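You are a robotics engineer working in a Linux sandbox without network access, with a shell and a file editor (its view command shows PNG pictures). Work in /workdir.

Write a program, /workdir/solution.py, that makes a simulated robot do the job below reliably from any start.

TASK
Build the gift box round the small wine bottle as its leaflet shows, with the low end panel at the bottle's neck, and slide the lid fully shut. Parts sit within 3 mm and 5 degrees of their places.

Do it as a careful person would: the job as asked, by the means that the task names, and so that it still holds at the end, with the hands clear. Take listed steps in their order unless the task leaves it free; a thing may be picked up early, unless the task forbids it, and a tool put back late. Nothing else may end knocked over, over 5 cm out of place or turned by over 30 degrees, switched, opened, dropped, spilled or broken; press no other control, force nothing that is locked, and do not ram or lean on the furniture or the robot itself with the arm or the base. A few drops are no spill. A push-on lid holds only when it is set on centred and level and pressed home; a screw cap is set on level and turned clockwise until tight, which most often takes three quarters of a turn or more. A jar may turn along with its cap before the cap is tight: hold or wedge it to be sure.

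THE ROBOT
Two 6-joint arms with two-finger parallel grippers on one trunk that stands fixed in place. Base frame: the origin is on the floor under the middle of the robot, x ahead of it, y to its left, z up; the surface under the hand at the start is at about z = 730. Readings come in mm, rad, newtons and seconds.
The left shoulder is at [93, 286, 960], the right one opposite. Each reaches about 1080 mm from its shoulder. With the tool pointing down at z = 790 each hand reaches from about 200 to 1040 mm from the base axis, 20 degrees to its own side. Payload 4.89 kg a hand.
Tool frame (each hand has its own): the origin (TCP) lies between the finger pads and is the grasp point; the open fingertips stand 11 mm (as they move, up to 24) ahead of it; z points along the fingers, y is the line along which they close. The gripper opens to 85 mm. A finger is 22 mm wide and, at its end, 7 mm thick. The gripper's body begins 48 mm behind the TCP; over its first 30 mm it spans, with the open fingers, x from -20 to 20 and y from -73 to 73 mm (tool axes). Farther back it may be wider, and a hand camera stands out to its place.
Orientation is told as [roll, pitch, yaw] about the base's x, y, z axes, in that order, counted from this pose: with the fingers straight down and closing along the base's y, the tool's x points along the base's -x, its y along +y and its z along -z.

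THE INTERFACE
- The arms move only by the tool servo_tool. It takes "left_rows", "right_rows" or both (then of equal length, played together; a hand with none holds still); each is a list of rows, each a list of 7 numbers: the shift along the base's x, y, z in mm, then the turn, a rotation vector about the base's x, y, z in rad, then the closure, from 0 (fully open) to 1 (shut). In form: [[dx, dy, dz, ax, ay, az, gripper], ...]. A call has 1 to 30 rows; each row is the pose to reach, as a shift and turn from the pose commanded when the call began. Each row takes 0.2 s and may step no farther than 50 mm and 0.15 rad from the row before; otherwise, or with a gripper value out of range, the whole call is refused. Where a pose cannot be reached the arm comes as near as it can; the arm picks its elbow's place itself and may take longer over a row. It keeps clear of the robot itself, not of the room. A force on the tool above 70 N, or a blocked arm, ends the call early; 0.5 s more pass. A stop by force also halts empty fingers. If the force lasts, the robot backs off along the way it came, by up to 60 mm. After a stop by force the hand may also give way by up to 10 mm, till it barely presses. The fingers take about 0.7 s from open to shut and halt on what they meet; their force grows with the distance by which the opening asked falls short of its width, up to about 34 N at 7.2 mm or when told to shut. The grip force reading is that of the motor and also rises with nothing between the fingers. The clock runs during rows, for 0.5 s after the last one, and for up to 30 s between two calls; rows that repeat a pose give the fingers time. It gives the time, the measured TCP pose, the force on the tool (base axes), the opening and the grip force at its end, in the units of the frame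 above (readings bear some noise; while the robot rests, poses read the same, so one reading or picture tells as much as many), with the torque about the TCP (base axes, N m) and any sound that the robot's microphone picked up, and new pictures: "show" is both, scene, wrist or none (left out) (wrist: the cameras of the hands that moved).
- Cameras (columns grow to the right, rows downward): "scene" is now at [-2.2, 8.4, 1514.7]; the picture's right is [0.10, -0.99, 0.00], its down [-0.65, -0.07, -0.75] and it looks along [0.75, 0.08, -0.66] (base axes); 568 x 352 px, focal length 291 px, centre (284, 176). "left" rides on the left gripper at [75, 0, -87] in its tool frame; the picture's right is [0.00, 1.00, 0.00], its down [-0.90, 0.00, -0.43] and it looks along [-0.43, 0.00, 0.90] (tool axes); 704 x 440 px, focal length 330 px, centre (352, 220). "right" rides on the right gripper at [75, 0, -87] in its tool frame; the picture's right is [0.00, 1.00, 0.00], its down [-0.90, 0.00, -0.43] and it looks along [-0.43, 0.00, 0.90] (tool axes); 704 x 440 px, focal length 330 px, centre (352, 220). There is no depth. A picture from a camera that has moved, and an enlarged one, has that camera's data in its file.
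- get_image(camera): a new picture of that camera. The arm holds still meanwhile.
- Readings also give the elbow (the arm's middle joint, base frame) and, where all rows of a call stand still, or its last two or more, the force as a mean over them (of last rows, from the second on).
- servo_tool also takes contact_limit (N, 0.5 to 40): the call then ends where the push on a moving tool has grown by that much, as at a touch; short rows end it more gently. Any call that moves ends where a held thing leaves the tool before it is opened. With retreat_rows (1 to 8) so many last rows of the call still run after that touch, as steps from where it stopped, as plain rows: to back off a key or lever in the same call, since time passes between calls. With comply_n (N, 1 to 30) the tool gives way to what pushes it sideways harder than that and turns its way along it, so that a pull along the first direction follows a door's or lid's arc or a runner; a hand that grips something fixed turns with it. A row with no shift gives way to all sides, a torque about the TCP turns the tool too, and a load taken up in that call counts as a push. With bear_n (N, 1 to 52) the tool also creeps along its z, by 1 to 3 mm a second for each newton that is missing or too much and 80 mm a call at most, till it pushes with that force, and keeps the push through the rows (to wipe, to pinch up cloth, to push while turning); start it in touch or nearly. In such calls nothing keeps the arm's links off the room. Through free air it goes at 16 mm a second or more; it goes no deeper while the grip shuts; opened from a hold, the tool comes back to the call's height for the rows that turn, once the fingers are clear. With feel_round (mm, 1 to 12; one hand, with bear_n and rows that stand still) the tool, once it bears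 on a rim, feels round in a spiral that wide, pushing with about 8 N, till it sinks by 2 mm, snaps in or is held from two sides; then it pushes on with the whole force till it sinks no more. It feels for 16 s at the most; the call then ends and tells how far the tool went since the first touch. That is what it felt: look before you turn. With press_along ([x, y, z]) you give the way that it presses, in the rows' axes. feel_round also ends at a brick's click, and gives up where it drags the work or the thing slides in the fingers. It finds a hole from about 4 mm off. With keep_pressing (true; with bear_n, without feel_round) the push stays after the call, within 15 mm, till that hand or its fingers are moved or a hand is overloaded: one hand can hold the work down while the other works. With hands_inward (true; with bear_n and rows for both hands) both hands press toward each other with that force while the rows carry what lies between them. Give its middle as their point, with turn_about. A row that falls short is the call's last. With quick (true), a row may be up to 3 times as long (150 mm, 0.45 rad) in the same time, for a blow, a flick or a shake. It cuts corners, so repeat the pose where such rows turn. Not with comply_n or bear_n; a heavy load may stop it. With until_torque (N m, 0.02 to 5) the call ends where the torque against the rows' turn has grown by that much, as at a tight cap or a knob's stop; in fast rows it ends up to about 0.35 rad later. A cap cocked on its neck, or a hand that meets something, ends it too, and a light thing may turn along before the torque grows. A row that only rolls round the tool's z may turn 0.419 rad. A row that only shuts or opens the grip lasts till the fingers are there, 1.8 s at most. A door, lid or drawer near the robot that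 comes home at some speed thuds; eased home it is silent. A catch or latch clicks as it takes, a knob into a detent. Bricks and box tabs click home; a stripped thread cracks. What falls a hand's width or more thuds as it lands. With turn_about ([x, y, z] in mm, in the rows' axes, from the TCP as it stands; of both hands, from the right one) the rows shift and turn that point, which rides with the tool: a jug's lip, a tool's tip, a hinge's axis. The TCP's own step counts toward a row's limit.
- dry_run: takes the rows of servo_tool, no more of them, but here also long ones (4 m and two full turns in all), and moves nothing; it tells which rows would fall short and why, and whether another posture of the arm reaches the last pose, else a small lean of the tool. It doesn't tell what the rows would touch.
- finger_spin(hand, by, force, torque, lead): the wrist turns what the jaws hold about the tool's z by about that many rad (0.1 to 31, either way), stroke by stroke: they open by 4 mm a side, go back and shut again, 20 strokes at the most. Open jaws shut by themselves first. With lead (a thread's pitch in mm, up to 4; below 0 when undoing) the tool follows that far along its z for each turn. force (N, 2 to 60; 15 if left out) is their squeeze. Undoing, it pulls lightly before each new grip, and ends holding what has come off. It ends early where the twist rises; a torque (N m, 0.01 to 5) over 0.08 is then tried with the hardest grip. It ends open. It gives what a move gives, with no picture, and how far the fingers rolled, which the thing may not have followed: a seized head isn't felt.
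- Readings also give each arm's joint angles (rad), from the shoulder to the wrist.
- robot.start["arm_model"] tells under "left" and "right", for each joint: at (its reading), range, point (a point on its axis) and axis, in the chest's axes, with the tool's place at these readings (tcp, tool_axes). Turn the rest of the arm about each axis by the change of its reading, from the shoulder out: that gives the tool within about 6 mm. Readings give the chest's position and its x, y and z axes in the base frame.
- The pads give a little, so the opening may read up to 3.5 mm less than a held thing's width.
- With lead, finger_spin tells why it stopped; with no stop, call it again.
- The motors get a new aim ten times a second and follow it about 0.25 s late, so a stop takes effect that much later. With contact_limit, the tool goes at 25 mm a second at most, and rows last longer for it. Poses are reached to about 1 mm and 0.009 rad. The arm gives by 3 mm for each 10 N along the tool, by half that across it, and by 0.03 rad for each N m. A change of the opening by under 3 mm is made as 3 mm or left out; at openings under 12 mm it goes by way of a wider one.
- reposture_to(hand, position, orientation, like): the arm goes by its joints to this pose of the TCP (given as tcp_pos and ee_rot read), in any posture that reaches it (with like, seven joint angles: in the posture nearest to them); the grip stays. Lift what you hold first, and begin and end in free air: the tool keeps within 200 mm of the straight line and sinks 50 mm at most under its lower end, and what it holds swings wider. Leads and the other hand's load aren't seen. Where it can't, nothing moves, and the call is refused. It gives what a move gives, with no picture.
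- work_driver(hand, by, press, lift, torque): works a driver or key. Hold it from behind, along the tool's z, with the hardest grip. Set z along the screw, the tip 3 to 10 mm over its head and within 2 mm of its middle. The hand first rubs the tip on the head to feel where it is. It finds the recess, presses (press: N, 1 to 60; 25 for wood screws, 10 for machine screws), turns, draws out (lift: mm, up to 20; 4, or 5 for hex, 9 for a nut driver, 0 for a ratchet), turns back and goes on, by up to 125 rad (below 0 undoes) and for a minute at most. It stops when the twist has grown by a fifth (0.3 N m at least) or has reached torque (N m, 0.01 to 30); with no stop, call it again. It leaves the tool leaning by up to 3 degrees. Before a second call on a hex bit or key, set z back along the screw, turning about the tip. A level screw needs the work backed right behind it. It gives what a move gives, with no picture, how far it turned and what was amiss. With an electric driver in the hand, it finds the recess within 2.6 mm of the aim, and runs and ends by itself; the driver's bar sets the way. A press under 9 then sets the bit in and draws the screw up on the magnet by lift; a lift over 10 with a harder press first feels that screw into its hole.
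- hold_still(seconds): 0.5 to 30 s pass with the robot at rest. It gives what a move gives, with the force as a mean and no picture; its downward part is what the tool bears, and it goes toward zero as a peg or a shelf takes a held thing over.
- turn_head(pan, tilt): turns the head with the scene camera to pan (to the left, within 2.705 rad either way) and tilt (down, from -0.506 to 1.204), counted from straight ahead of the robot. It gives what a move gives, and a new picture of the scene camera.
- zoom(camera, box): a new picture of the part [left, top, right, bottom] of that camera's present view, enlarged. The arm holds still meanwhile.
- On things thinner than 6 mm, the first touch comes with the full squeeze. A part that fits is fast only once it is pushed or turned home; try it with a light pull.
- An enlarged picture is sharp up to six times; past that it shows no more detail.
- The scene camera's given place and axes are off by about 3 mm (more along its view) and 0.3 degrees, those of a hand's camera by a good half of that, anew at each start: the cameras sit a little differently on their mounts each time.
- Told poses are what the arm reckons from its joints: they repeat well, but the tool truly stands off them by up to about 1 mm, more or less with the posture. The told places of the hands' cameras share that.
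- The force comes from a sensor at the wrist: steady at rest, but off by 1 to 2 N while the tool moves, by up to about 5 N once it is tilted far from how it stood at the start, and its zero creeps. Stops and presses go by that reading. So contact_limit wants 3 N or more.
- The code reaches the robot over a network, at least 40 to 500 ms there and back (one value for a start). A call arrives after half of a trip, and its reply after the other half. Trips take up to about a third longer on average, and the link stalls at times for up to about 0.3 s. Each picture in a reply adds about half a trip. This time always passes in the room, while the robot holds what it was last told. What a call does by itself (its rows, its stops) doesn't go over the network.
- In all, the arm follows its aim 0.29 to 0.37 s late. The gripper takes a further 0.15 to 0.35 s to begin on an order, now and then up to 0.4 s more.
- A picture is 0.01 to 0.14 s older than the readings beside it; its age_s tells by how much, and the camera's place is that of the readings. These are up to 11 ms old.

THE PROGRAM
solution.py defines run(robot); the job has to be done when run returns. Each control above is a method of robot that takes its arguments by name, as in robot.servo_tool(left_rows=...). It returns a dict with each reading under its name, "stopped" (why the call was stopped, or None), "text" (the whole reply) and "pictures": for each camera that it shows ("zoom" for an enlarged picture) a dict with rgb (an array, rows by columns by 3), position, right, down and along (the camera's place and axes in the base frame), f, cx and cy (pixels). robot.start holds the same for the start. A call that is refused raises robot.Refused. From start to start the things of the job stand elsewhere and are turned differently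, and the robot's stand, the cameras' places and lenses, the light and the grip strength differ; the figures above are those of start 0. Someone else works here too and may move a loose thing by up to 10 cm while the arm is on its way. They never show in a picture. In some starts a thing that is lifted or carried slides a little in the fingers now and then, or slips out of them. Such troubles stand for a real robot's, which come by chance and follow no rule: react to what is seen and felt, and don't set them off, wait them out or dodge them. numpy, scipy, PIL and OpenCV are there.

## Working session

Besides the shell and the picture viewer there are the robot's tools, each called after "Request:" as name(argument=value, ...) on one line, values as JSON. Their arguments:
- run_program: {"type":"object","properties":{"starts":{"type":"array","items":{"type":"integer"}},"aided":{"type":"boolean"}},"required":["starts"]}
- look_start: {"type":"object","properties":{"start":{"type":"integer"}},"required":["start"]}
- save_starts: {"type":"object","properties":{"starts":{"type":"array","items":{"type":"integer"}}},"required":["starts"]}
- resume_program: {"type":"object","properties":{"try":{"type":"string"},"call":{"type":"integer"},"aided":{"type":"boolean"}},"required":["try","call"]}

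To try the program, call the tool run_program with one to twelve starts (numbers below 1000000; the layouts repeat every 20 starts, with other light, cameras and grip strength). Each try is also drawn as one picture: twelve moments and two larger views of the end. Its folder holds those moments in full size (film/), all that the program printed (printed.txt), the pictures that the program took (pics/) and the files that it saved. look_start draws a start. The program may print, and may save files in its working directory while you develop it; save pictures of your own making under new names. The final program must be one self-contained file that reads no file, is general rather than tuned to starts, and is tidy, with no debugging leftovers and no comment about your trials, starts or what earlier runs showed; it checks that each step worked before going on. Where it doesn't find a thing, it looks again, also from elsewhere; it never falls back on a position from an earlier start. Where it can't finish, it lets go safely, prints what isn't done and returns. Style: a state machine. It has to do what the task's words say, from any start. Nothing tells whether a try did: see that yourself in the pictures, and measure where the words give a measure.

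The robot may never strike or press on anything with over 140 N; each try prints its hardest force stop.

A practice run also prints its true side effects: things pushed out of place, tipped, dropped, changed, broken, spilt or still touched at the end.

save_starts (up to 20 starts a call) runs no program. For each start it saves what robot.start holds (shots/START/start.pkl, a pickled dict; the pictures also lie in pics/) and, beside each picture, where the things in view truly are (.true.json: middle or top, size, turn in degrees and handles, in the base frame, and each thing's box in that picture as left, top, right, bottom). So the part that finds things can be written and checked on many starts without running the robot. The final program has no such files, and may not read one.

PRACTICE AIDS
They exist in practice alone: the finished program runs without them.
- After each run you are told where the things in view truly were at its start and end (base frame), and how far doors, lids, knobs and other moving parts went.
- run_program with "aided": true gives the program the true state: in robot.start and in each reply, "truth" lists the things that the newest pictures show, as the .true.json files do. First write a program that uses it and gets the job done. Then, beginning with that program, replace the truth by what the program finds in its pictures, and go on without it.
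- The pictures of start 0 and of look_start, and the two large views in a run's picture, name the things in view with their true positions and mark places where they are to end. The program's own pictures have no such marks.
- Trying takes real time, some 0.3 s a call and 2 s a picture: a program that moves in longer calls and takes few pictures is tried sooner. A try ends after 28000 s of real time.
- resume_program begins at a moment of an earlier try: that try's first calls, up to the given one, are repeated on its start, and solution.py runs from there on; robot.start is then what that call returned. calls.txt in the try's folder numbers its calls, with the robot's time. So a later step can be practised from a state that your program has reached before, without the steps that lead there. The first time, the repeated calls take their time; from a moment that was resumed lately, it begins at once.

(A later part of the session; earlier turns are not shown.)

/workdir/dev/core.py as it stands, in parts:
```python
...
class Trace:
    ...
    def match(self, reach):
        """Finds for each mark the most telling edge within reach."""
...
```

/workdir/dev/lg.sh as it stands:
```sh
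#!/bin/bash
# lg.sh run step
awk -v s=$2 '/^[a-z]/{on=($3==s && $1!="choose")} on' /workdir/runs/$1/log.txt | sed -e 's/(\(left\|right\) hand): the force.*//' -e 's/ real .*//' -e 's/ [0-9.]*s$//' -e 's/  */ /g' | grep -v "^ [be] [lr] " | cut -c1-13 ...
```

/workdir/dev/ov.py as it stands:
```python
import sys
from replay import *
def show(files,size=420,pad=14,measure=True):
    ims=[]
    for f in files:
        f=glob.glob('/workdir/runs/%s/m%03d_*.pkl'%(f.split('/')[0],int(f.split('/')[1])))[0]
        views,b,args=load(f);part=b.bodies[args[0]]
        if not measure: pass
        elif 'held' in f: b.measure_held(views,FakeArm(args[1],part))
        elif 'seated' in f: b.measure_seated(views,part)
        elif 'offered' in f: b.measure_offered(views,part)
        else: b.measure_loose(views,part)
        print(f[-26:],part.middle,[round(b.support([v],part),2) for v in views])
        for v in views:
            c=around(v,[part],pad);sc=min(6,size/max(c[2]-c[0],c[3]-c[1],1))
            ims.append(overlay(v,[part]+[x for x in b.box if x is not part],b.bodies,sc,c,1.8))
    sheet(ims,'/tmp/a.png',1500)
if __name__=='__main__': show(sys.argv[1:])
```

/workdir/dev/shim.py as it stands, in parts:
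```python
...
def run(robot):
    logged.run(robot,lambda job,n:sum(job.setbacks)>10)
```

View /workdir/runs/028_start54/film.png

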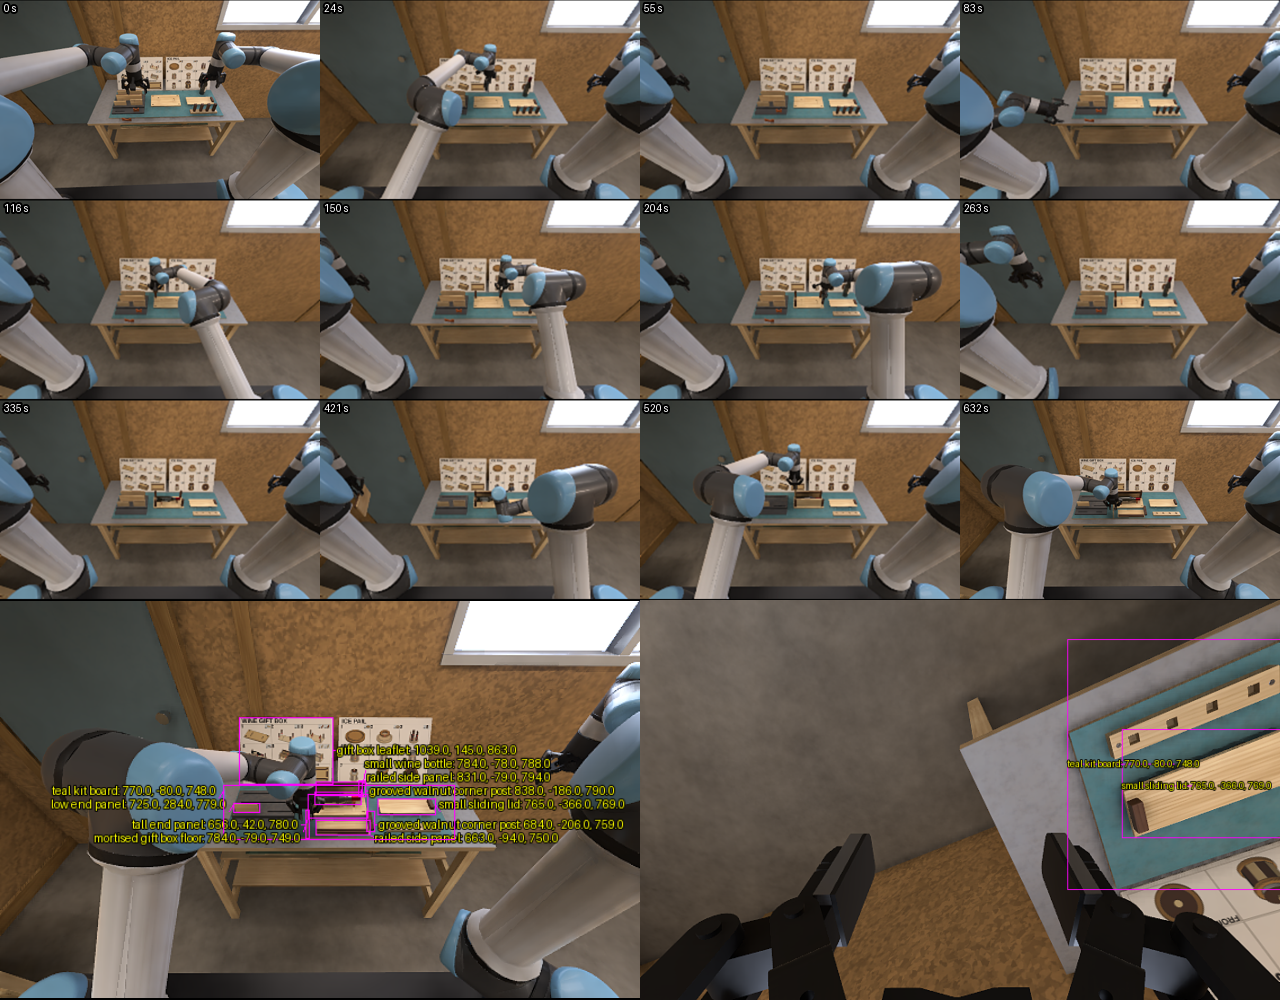

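```bash
cd /workdir/dev; bash lg.sh 028_start54 9 | head -42; grep -A14 "^insert step 9" ../runs/028_start54/log.txt | head -8 | cut -c1-200
```

```text
approach step 9 call 266 t 503
 52 loose d [ 0.2 -0.1 -0.1] [0.1 0.2 0. ] sup [0.97, 1.0] 0.98 at [724.3 155.6 784.9]
grip step 9 call 269 t 507
 f [725.7 179.8 829.2] [-0.3 0.2 0.4] [-1. -5. 3.]
 opening 8.2
lift step 9 call 271 t 513
 f [725.5 180. 868.7] [-0.2 0. -0.7] [ 6. -3. -1.]
carry step 9 call 272 t 516
align step 9 call 273 t 520
 52 box d [ 0.4 -0.2 -0.4] [ 0. 0.2 -0.1] sup [0.96, 1.0] 0.87 at [784.1 -79.9 748.7]
 53 held d [-14.8 -0.3 8.8] [-0.1 9.3 0.6] sup [0.6, 0.76] 0.68 at [767.2 27.9 900.4]
 f [769.6 28.5 925.4] [-0.1 0.5 -0.2] [-6. 2. 2.]
 53 box d [-0.3 0.1 0.2] [-0. 0. 0.] sup [0.97, 1.0] 0.9 at [783.8 -79.8 748.9]
 54 held d [-9.7 -0.1 14.2] [-0. 6.7 0.1] sup [0.43, 0.96] 0.6 at [773.1 27.7 906.2]
 f [776.8 28.9 910.8] [-0.2 0.6 0. ] [-7. 0. 0.]
 54 box d [ 0.2 -0.2 -0.2] [ 0. 0. -0.] sup [0.96, 0.98] 0.91 at [784. -80. 748.6]
 55 held d [ 1.6 -0.4 -3.4] [ 0.1 1.2 -0.4] sup [0.59, 0.67] 0.61 at [784.4 27.3 888.3]
 f [775.6 28.7 913.6] [ 0. 1. -0.1] [-13. 1. -4.]
insert step 9 call 282 t 528
 ! 283 stopped in row 5 
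 f [775.6 28.8 900.8] [-0.7 0.6 0.2] [-7. -9. 2.]
 SETBACK the tall end panel sticks 86 mm before its seat
recover step 9 call 284 t 531
 f [776. 28.9 913.6] [-0.1 0.9 -0.5] [-9. -2. -3.]
offer step 9 call 285 t 532
 SETBACK the hands cannot pass the tall end panel
recover step 9 call 285 t 532
 f [776. 29. 913.5] [-0.2 0.8 -0.4] [-9. -3. -2.]
offer step 9 call 286 t 534
 SETBACK the hands cannot pass the tall end panel
recover step 9 call 286 t 534
 f [776. 28.9 913.5] [-0.5 0.7 -0.6] [-8. -8. -2.]
offer step 9 call 287 t 535
 SETBACK the hands cannot pass the tall end panel
recover step 9 call 287 t 535
 f [776. 28.9 913.5] [-0.4 0.8 -0.4] [-9. -5. -3.]
offer step 9 call 288 t 536
 SETBACK the hands cannot pass the tall end panel
recover step 9 call 288 t 536
 f [776. 29. 913.5] [-0.5 0.8 -0.5] [-8. -7. -2.]
 ! 291 stopped in row 3 
 f [616.1 40.4 826.4] [0.5 0.8 1.7] [-10. -9. -1.]
insert step 9 call 282 t 528 real 581
   ! 283 stopped in row 5 (left hand): the force on the tool changed by as much as was asked; the commanded pose now lies on the  []
     f [775.6  28.8 900.8] [-0.7  0.6  0.2] [-7. -9.  2.]
      e l 0 fast [0.1, 0.1, 0.2] [0.0, 0.0, 0.0]
  SETBACK the tall end panel sticks 86 mm before its seat
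recover step 9 call 284 t 531 real 584
     f [776.   28.9 913.6] [-0.1  0.9 -0.5] [-9. -2. -3.]
      e l 12 slow [0.35, 0.1, 0.34] [0.0, 0.0, 0.0]
```

```bash
cd /workdir/dev; python ov.py 028_start54/53 028_start54/54 028_start54/55
```

```text
/028_start54/m053_held.pkl [767.2  27.9 900.4] [np.float64(0.6), np.float64(0.76)]
/028_start54/m054_held.pkl [773.1  27.7 906.2] [np.float64(0.43), np.float64(0.96)]
/028_start54/m055_held.pkl [784.4  27.3 888.4] [np.float64(0.59), np.float64(0.67)]
```

View /tmp/a.png

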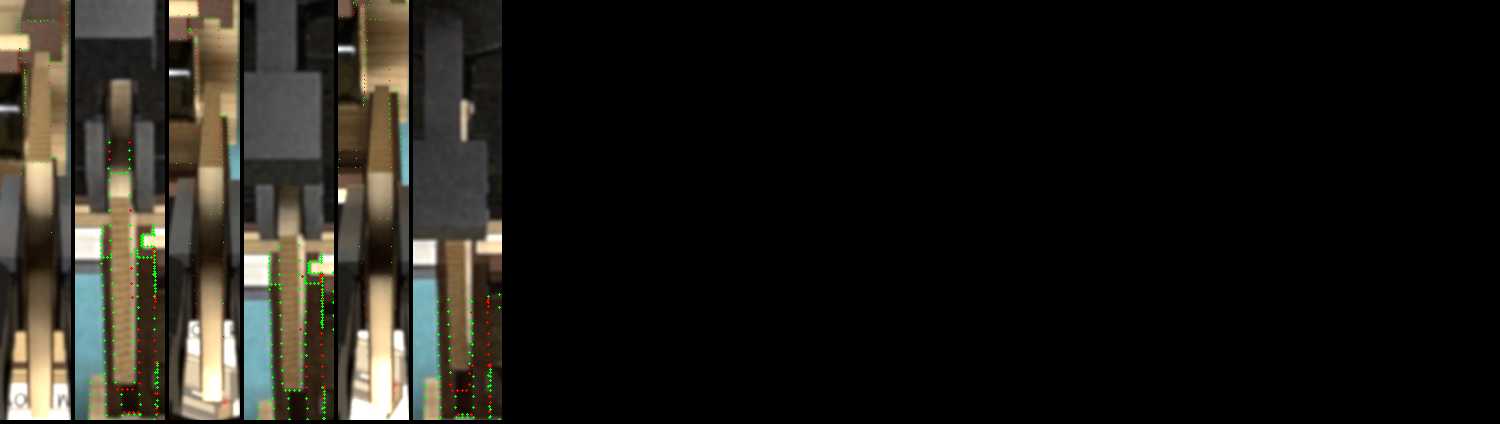

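```bash
cd /workdir/dev; grep -h "plan \(tall\|low\)" ../runs/028*/log.txt | cut -c1-110 | sort | uniq -c | sort -rn | head -12; bash lg.sh 028_start40 10 | grep -v "^ w\|^ f" | head -40; for s in 40 41 43 44 47 49 51 56; do echo $s $(bash lg.sh 028_start$s 6 | grep "held\|seated" | cut -d' ' -f3- | sed 's/ at.*//' ); done
```

```text
      9    plan tall end panel left cost 0.7 [-23.5   0.   82. ] [ 0.  0. -1.] w 8.0 28.0 True
      5    plan tall end panel left cost 4.8 [-23.5   0.   46. ] [0. 0. 1.] w 8.0 28.0 False
      2    plan low end panel left cost 3.8 [-2.3  0.  72.8] [ 0.1  0.  -1. ] w 6.0 26.0 True
      2    plan low end panel left cost 1.5 [-0.   0.  72.9] [ 0.  0. -1.] w 6.0 26.0 True
      1    plan low end panel left cost 6.0 [18.9  0.  66. ] [ 0.4  0.  -0.9] w 6.0 26.0 True
      1    plan low end panel left cost 5.8 [-5.4  0.  75.2] [ 0.3  0.  -1. ] w 6.0 26.0 True
      1    plan low end panel left cost 4.6 [-23.5   0.   37.1] [0. 0. 1.] w 6.0 26.0 False
      1    plan low end panel left cost 2.3 [-23.5   0.   72.9] [ 0.  0. -1.] w 6.0 26.0 True
      1    plan low end panel left cost 1.6 [-0.   0.  72.9] [ 0.  0. -1.] w 6.0 26.0 True
approach step 10 call 254 t 549
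 58 loose d [-0.7 -0.2 0.2] [-0. 0.2 0. ] sup [1.0, 0.96] 0.98 at [774.2 484.7 779.2]
grip step 10 call 257 t 555
 opening 6.0
lift step 10 call 259 t 562
carry step 10 call 260 t 565
align step 10 call 261 t 571
 58 box d [ 0. -0.1 0.4] [-0. 0. 0.] sup [0.92, 1.0] 0.93 at [835. 120.7 749.4]
 59 held d [ 0.4 -0.1 0.3] [-0. -0.3 0. ] sup [1.0, 0.97] 0.99 at [835.2 12.2 885.9]
insert step 10 call 264 t 574
 short 79.6
align step 10 call 265 t 575
 59 box d [ 0.1 -0. 0.1] [-0. -0. -0.] sup [0.94, 0.98] 0.91 at [835. 120.7 749.5]
 60 held d [ 0.2 -0. 0. ] [ 0. -0.2 -0. ] sup [1.0, 0.88] 0.94 at [835.6 12.5 867.9]
find_grooves step 10 call 268 t 578
align step 10 call 274 t 588
 60 box d [-0.3 -0.1 -0.1] [-0. 0. -0.] sup [0.96, 1.0] 0.89 at [834.8 120.6 749.4]
 61 held d [ 2. -0.1 1.9] [-0. -3. -0.1] sup [1.0, 0.94] 0.97 at [836.8 12.5 861.5]
 SETBACK the low end panel has caught and moved in the fingers
recover step 10 call 276 t 588
align step 10 call 277 t 591
 61 box d [-0.1 0.1 0.3] [ 0. -0. 0.] sup [0.92, 1.0] 0.93 at [834.7 120.7 749.7]
 62 held d [-2.2 -0.3 -8.3] [ 0. 18.4 -0.4] sup [0.95, 0.86] 0.91 at [834.5 12.2 875.1]
 62 box d [-0.3 0.2 -0.1] [0. 0. 0.] sup [1.0, 1.0] 0.93 at [834.4 120.9 749.6]
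 63 held d [5.1 0.1 0.4] [ 0. -5.3 0.1] sup [0.82, 1.0] 0.89 at [840.2 13. 884.2]
 63 box d [ 0.3 -0.1 0.1] [ 0. -0. -0.] sup [1.0, 1.0] 0.92 at [834.8 120.8 749.7]
 64 held d [0.1 0. 0.1] [-0. -0.1 0. ] sup [0.82, 1.0] 0.9 at [834.7 12.6 883.6]
insert step 10 call 286 t 600
 short 79.7
align step 10 call 287 t 602
 64 box d [-0.4 0. 0. ] [ 0. -0. 0.] sup [1.0, 1.0] 0.92 at [834.4 120.9 749.7]
 65 held d [ 1.1 -0. -1.8] [ 0. 1.8 -0.1] sup [0.81, 0.96] 0.88 at [835.4 12.6 866.6]
find_grooves step 10 call 290 t 605
align step 10 call 296 t 615
 65 box d [ 0.2 -0.1 0.1] [-0. -0.3 -0.1] sup [1.0, 1.0] 0.9 at [834.6 120.7 749.8]
 66 held d [-3.5 0.1 7.3] [-0. -2.4 0.2] sup [0.87, 0.92] 0.89 at [831.2 12.7 867.6]
 SETBACK the low end panel has caught and moved in the fingers
recover step 10 call 298 t 615
offer step 10 call 299 t 618
 SETBACK the hands cannot pass the low end panel
40 held d [ 0.8 0. -0. ] [ 0.1 0.1 -0.1] sup [0.54, 0.76] 0.72 seated d [ 0.4 -0.3 0.5] [-0.7 0. 0.3] sup [0.82, 0.86] 0.84
41 held d [ 0.7 0.2 -0. ] [-0. -0. 0.] sup [0.45, 0.76] 0.68 seated d [ 0.3 1.1 -0. ] [-0.8 -0. 0.1] sup [0.87, 0.79] 0.84
43 held d [ 0.9 0.2 -0.5] [-1. 0.2 -0.2] sup [0.57, 0.84] 0.76 seated d [0.4 0.6 0.1] [-0.5 0. 0.1] sup [0.76, 0.68] 0.73
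44 held d [-0.2 -0.4 -0. ] [-0. 0.2 -0.3] sup [0.64, 0.81] 0.75 seated d [ 0. -0.4 0.5] [-0.7 -0. 0. ] sup [0.86, 0.87] 0.87
47 held d [-0.3 -0.3 -0.6] [ 0.3 0.4 -0.4] sup [0.38, 0.74] 0.67 seated d [-0.2 -0.1 0.3] [-0.6 0. -0.4] sup [0.36, 0.88] 0.74
49 held d [ 0.1 -0.1 0.4] [-0.3 0. -0. ] sup [0.35, 0.8] 0.7 seated d [ 0.4 -0.2 0.5] [-0.7 -0. 0.3] sup [0.81, 0.9] 0.84
51 held d [ 0.1 -0.3 0. ] [-0.1 0. -0.1] sup [0.48, 0.76] 0.67 seated d [0.4 0. 0.5] [-0.7 0. -0. ] sup [0.86, 0.87] 0.87
56 held d [ 0.1 -0.1 0. ] [-0. -0.1 0.1] sup [0.96, 0.89] 0.92 seated d [ 0.1 -0.5 -0.9] [-0.8 -0. 0. ] sup [0.85, 0.95] 0.91
```

```bash
cd /workdir/dev; for s in 40 51; do bash lg.sh 028_start$s 6 | grep "held\|seated" | cut -c1-12; done; python - <<'E'
import ov,subprocess,re
fs=[]
for s in (40,51):
    for l in subprocess.run(f'bash lg.sh 028_start{s} 6',shell=True,capture_output=True,text=True).stdout.split('\n'):
        m=re.match(r' (\d+) (held|seated)',l)
        if m and (s==40 or m.group(2)=='held'): fs.append(f'028_start{s}/{m.group(1)}')
ov.show(fs,size=700)
E
```

```text
 40 held d [
 41 seated d
 36 held d [
 37 seated d
/028_start40/m040_held.pkl [835.4 120.8 820.2] [np.float64(0.54), np.float64(0.76)]
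28_start40/m041_seated.pkl [834.6 120.6 788.9] [np.float64(0.81), np.float64(0.86)]
/028_start51/m036_held.pkl [680.6  72.1 820.3] [np.float64(0.48), np.float64(0.76)]
```

View /tmp/a.png

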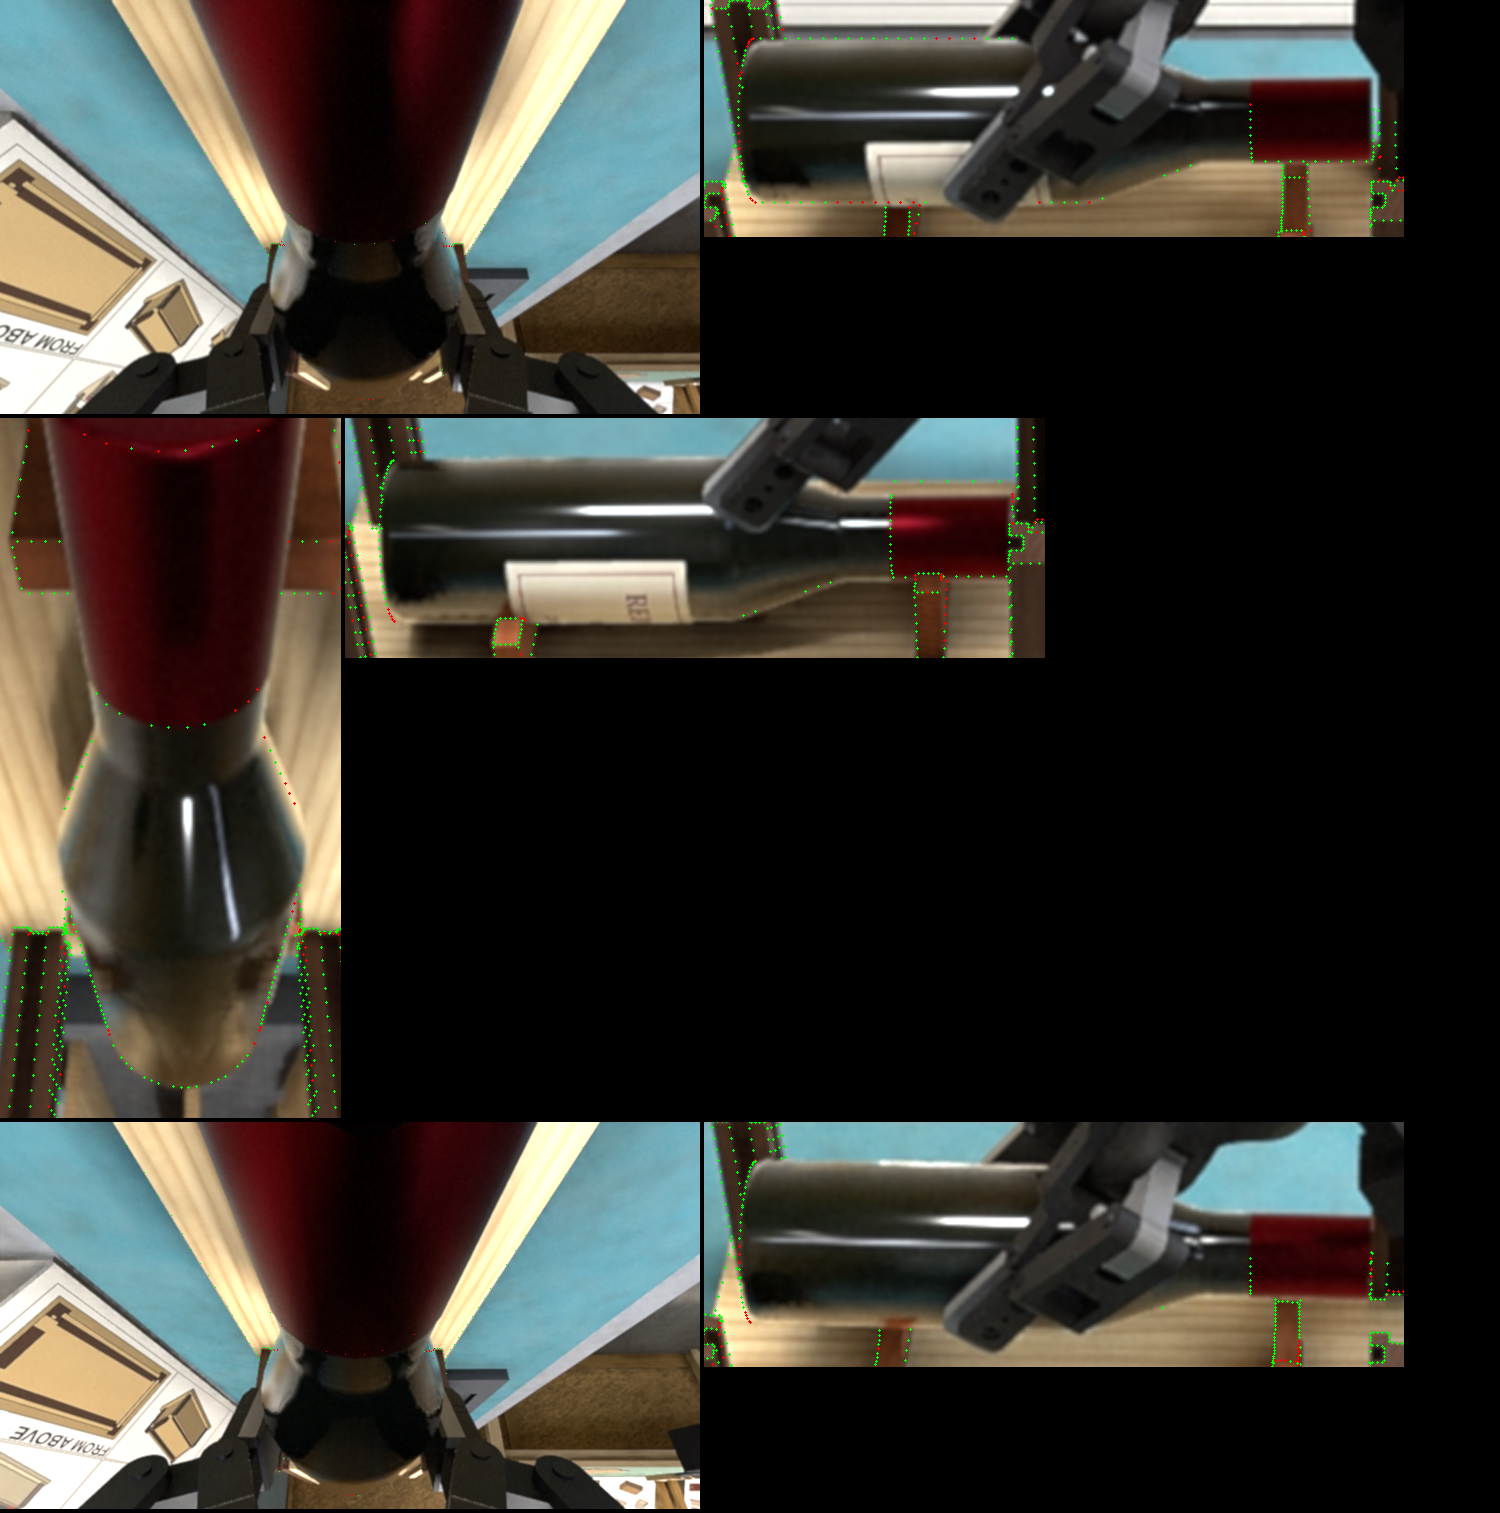

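```bash
cd /workdir/dev; for s in 41 43 47 51 49; do echo == $s; awk '/^[a-z]/{st=$1" "$3" call "$5} / box d /{l=$0; gsub(/[\[\]]/," ",l); n=split(l,a," "); if (a[4]^2+a[5]^2>1.0 || a[9]^2>0.1) print st, a[4],a[5],"yaw",a[9]}' ../runs/028_start$s/log.txt; done; bash lg.sh 028_start43 0 | grep -A12 "^insert" | head -0
```

```text
== 41
align 0 call 46 -1.6 -0.2 yaw 0.
align 1 call 62 1.4 -0.1 yaw 0.
align 2 call 78 -1.6 0.2 yaw -0.1
align 3 call 94 1.5 0.6 yaw 0.
inspect 3 call 104 0.7 -2.4 yaw 0.7
align 4 call 114 -1.9 0.1 yaw -0.1
align 6 call 146 1.1 0.5 yaw 0.1
align 7 call 163 -1. 0.2 yaw -0.
align 11 call 281 2.3 -0.2 yaw -0.
== 43
inspect 2 call 93 -2.9 0. yaw -1.7
align 3 call 103 0.4 -1.2 yaw 0.2
align 4 call 119 0.4 1.4 yaw -0.
align 5 call 134 0.3 -1. yaw -0.2
align 7 call 172 -0.2 1.8 yaw 0.1
align 11 call 290 1.5 -1. yaw 0.1
align 11 call 296 -1. 0.4 yaw -0.
== 47
align 0 call 46 -0.4 1.5 yaw -0.1
inspect 0 call 56 -1.6 1.3 yaw -1.8
align 1 call 66 -0. -1.9 yaw 0.1
align 2 call 82 -0.3 1. yaw -0.1
align 3 call 98 1. -1. yaw 0.2
align 6 call 150 -0.4 -1.5 yaw 0.
align 7 call 168 -0.4 1.7 yaw -0.
align 11 call 285 0.8 -1.3 yaw 0.1
== 51
align 0 call 46 0.7 -1.7 yaw 0.
inspect 0 call 56 -4.1 2.6 yaw -1.9
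align 1 call 66 -0.3 1.7 yaw 0.
align 5 call 144 1. -1.2 yaw 0.1
align 11 call 352 -0.2 1.2 yaw -0.
align 11 call 358 0.4 1. yaw 0.
align 11 call 362 -0.3 -1.2 yaw 0.
== 49
align 0 call 46 0.7 1.3 yaw -0.
align 1 call 64 -0.9 -1. yaw 0.1
inspect 3 call 104 -1.3 -0.8 yaw -0.2
align 4 call 114 -0. 1.6 yaw -0.1
align 6 call 149 0.3 -1.1 yaw -0.1
align 7 call 166 0.1 1.6 yaw -0.
align 11 call 284 0.1 -1.1 yaw 0.
align 11 call 290 -0.2 0.7 yaw 0.5
```

```bash
cd /workdir/dev; for a in "43 2" "47 0" "51 0" "41 3"; do set -- $a; echo == $a; awk -v s=$2 '/^[a-z]/{on=($3==s && ($1=="insert"||$1=="align"))} on' ../runs/028_start$1/log.txt | cut -c1-190 | sed 's/ real.*//; s/(\(left\|right\) hand): the force.*//'; done; for d in ../runs/028*; do echo $d $(awk '/^[a-z]/{st=$1" "$3} /   ! /{if (st ~ /insert [0-5]$/) print st}' $d/log.txt | uniq -c | awk '{print $3":"$1}'); done
```

```text
== 43 2
align step 2 call 83 t 211
      b l [0.53, 0.12, 0.04] 179 [0.11, 0.05, 0.21] [0.15, 0.09, -0.08]
   21 box d [-0.  1.  0.] [-0.1 -0.1 -0.1] sup [0.99, 0.95] 0.94 at [734.8 120.6 749.1] 0.2s
   22 held d [ 0.2 -0.   0.1] [ 0.   0.2 -0.2] sup [0.96, 0.84] 0.89 at [683.6 228.  820.2] 0.1s
     f [682.7 228.7 858.5] [ 0.  -0.3  0.1] [ 5. -2.  0.]
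      e l 1 slow [0.36, -0.11, 0.19] [0.19, -0.22, 0.27]
insert step 2 call 86 t 214
   ! 87 stopped in row 13 
     f [682.7 228.6 834.8] [-0.5  0.2  1.1] [0. 1. 0.]
      e l 0 fast [0.1, 0.0, 0.1] [0.0, 0.0, 0.0]
   ! 89 stopped in row 5 
     f [682.8 228.7 834.5] [-0.1  0.  -0.3] [ 1. -2.  0.]
      e l 0 fast [-0.1, -0.1, 0.2] [0.0, 0.0, 0.0]
      e l 0 slow [2.0, 0.6, -5.9] [0.35, 0.23, -1.14]
   short -0.2
== 47 0
align step 0 call 46 t 110
      b l [0.33, 0.61, 0.12] 89 [-0.07, 0.4, -0.09] [0.0, -0.05, -0.11]
   15 box d [-0.4  1.5 -0.1] [-0.  -0.  -0.1] sup [0.96, 1.0] 0.99 at [885.7  70.7 748.9] 0.1s
   16 held d [-0.1  0.2  0.4] [ 0.2 -0.1 -0.2] sup [0.92, 0.77] 0.83 at [937.7 177.9 820. ] 0.1s
     f [937.6 182.3 857.5] [-0.1 -0.4  1.2] [16.  0. -2.]
      e l 1 slow [0.09, -0.35, 0.61] [0.27, -0.18, -0.17]
insert step 0 call 49 t 112
   ! 50 stopped in row 14 
     f [937.2 182.  833.4] [-0.1 -1.   1.9] [15.  4. -2.]
      e l 0 fast [0.0, 0.0, 0.0] [0.0, 0.0, 0.0]
   ! 52 stopped in row 6 
     f [937.2 182.  833.4] [-0.1 -1.3  1.6] [15.  1. -1.]
      e l 0 fast [0.0, 0.0, 0.0] [-0.0, 0.0, 0.11]
      e l 0 slow [1.8, -2.0, -5.4] [0.23, 0.11, -0.1]
   short 0.6
== 51 0
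align step 0 call 46 t 110
      b l [-0.39, -0.77, 0.04] -90 [0.13, 0.21, 0.26] [0.01, -0.33, -0.03]
   15 box d [ 0.7 -1.7  0.4] [0. 0. 0.] sup [0.96, 1.0] 0.99 at [684.7  68.9 749.4] 0.2s
   16 held d [0.1 0.3 0.2] [ 0.  -0.   0.1] sup [0.84, 0.88] 0.86 at [736.6 179.1 820.2] 0.2s
     f [737.2 177.4 858.5] [0.2 0.2 0.4] [-4.  3.  0.]
      e l 2 slow [0.08, 0.02, -0.14] [-0.12, 0.15, 0.14]
insert step 0 call 49 t 112
   ! 50 stopped in row 14 
     f [737.3 177.2 835.1] [-0.1 -0.3  1. ] [7. 4. 2.]
      e l 0 fast [0.1, 0.0, 0.0] [0.0, 0.0, 0.0]
   ! 52 stopped in row 5 
     f [737.5 177.3 834.7] [0. 0. 0.] [ 1. -1.  0.]
      e l 0 fast [-0.1, -0.1, 0.3] [0.0, 0.0, 0.0]
      e l 0 slow [-0.9, 1.2, -7.0] [0.23, -0.17, 0.69]
   short -1.4
== 41 3
align step 3 call 94 t 212
      b r [0.82, 0.37, 0.51] -89 [0.23, -0.11, -0.32] [0.07, -0.23, -0.17]
   24 box d [1.5 0.6 0.2] [-0. -0.  0.] sup [0.97, 0.99] 0.93 at [736.5 121.1 749.5] 0.3s
   25 held d [ 0.5 -0.6 -0.1] [-0.2  0.  -0. ] sup [0.98, 0.76] 0.9 at [684.2  11.7 819.6] 0.2s
     f [683.7  12.4 858.9] [ 0.2 -0.6  0.3] [ 5.  0. -3.]
      e r 1 slow [0.23, -0.59, 0.36] [-0.07, -0.1, 0.16]
insert step 3 call 97 t 214
   ! 98 stopped in row 14 
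     f [683.6  12.8 834.5] [0.3 0.5 1.6] [-3.  7.  0.]
      e r 0 fast [0.1, 0.0, 0.0] [0.0, 0.0, 0.0]
   ! 100 stopped in row 5 
     f [683.7  12.9 834.2] [0.2 0.3 0.5] [-4.  8. -1.]
      e r 0 fast [-0.1, 0.0, 0.1] [0.0, 0.0, 0.0]
      e r 0 slow [1.0, -3.0, -5.1] [0.69, -0.34, -0.4]
   short 0.1
../runs/028_start40 3:1
../runs/028_start41 3:2
../runs/028_start42
../runs/028_start43 0:3 2:2 5:3
../runs/028_start44 2:1 5:3
../runs/028_start45 0:1 2:1
../runs/028_start46
../runs/028_start47 0:2 3:1
../runs/028_start49 0:1 3:3 5:3
../runs/028_start51 0:2 1:3
../runs/028_start54 0:3 1:3 3:3
../runs/028_start56 0:1 4:3
```

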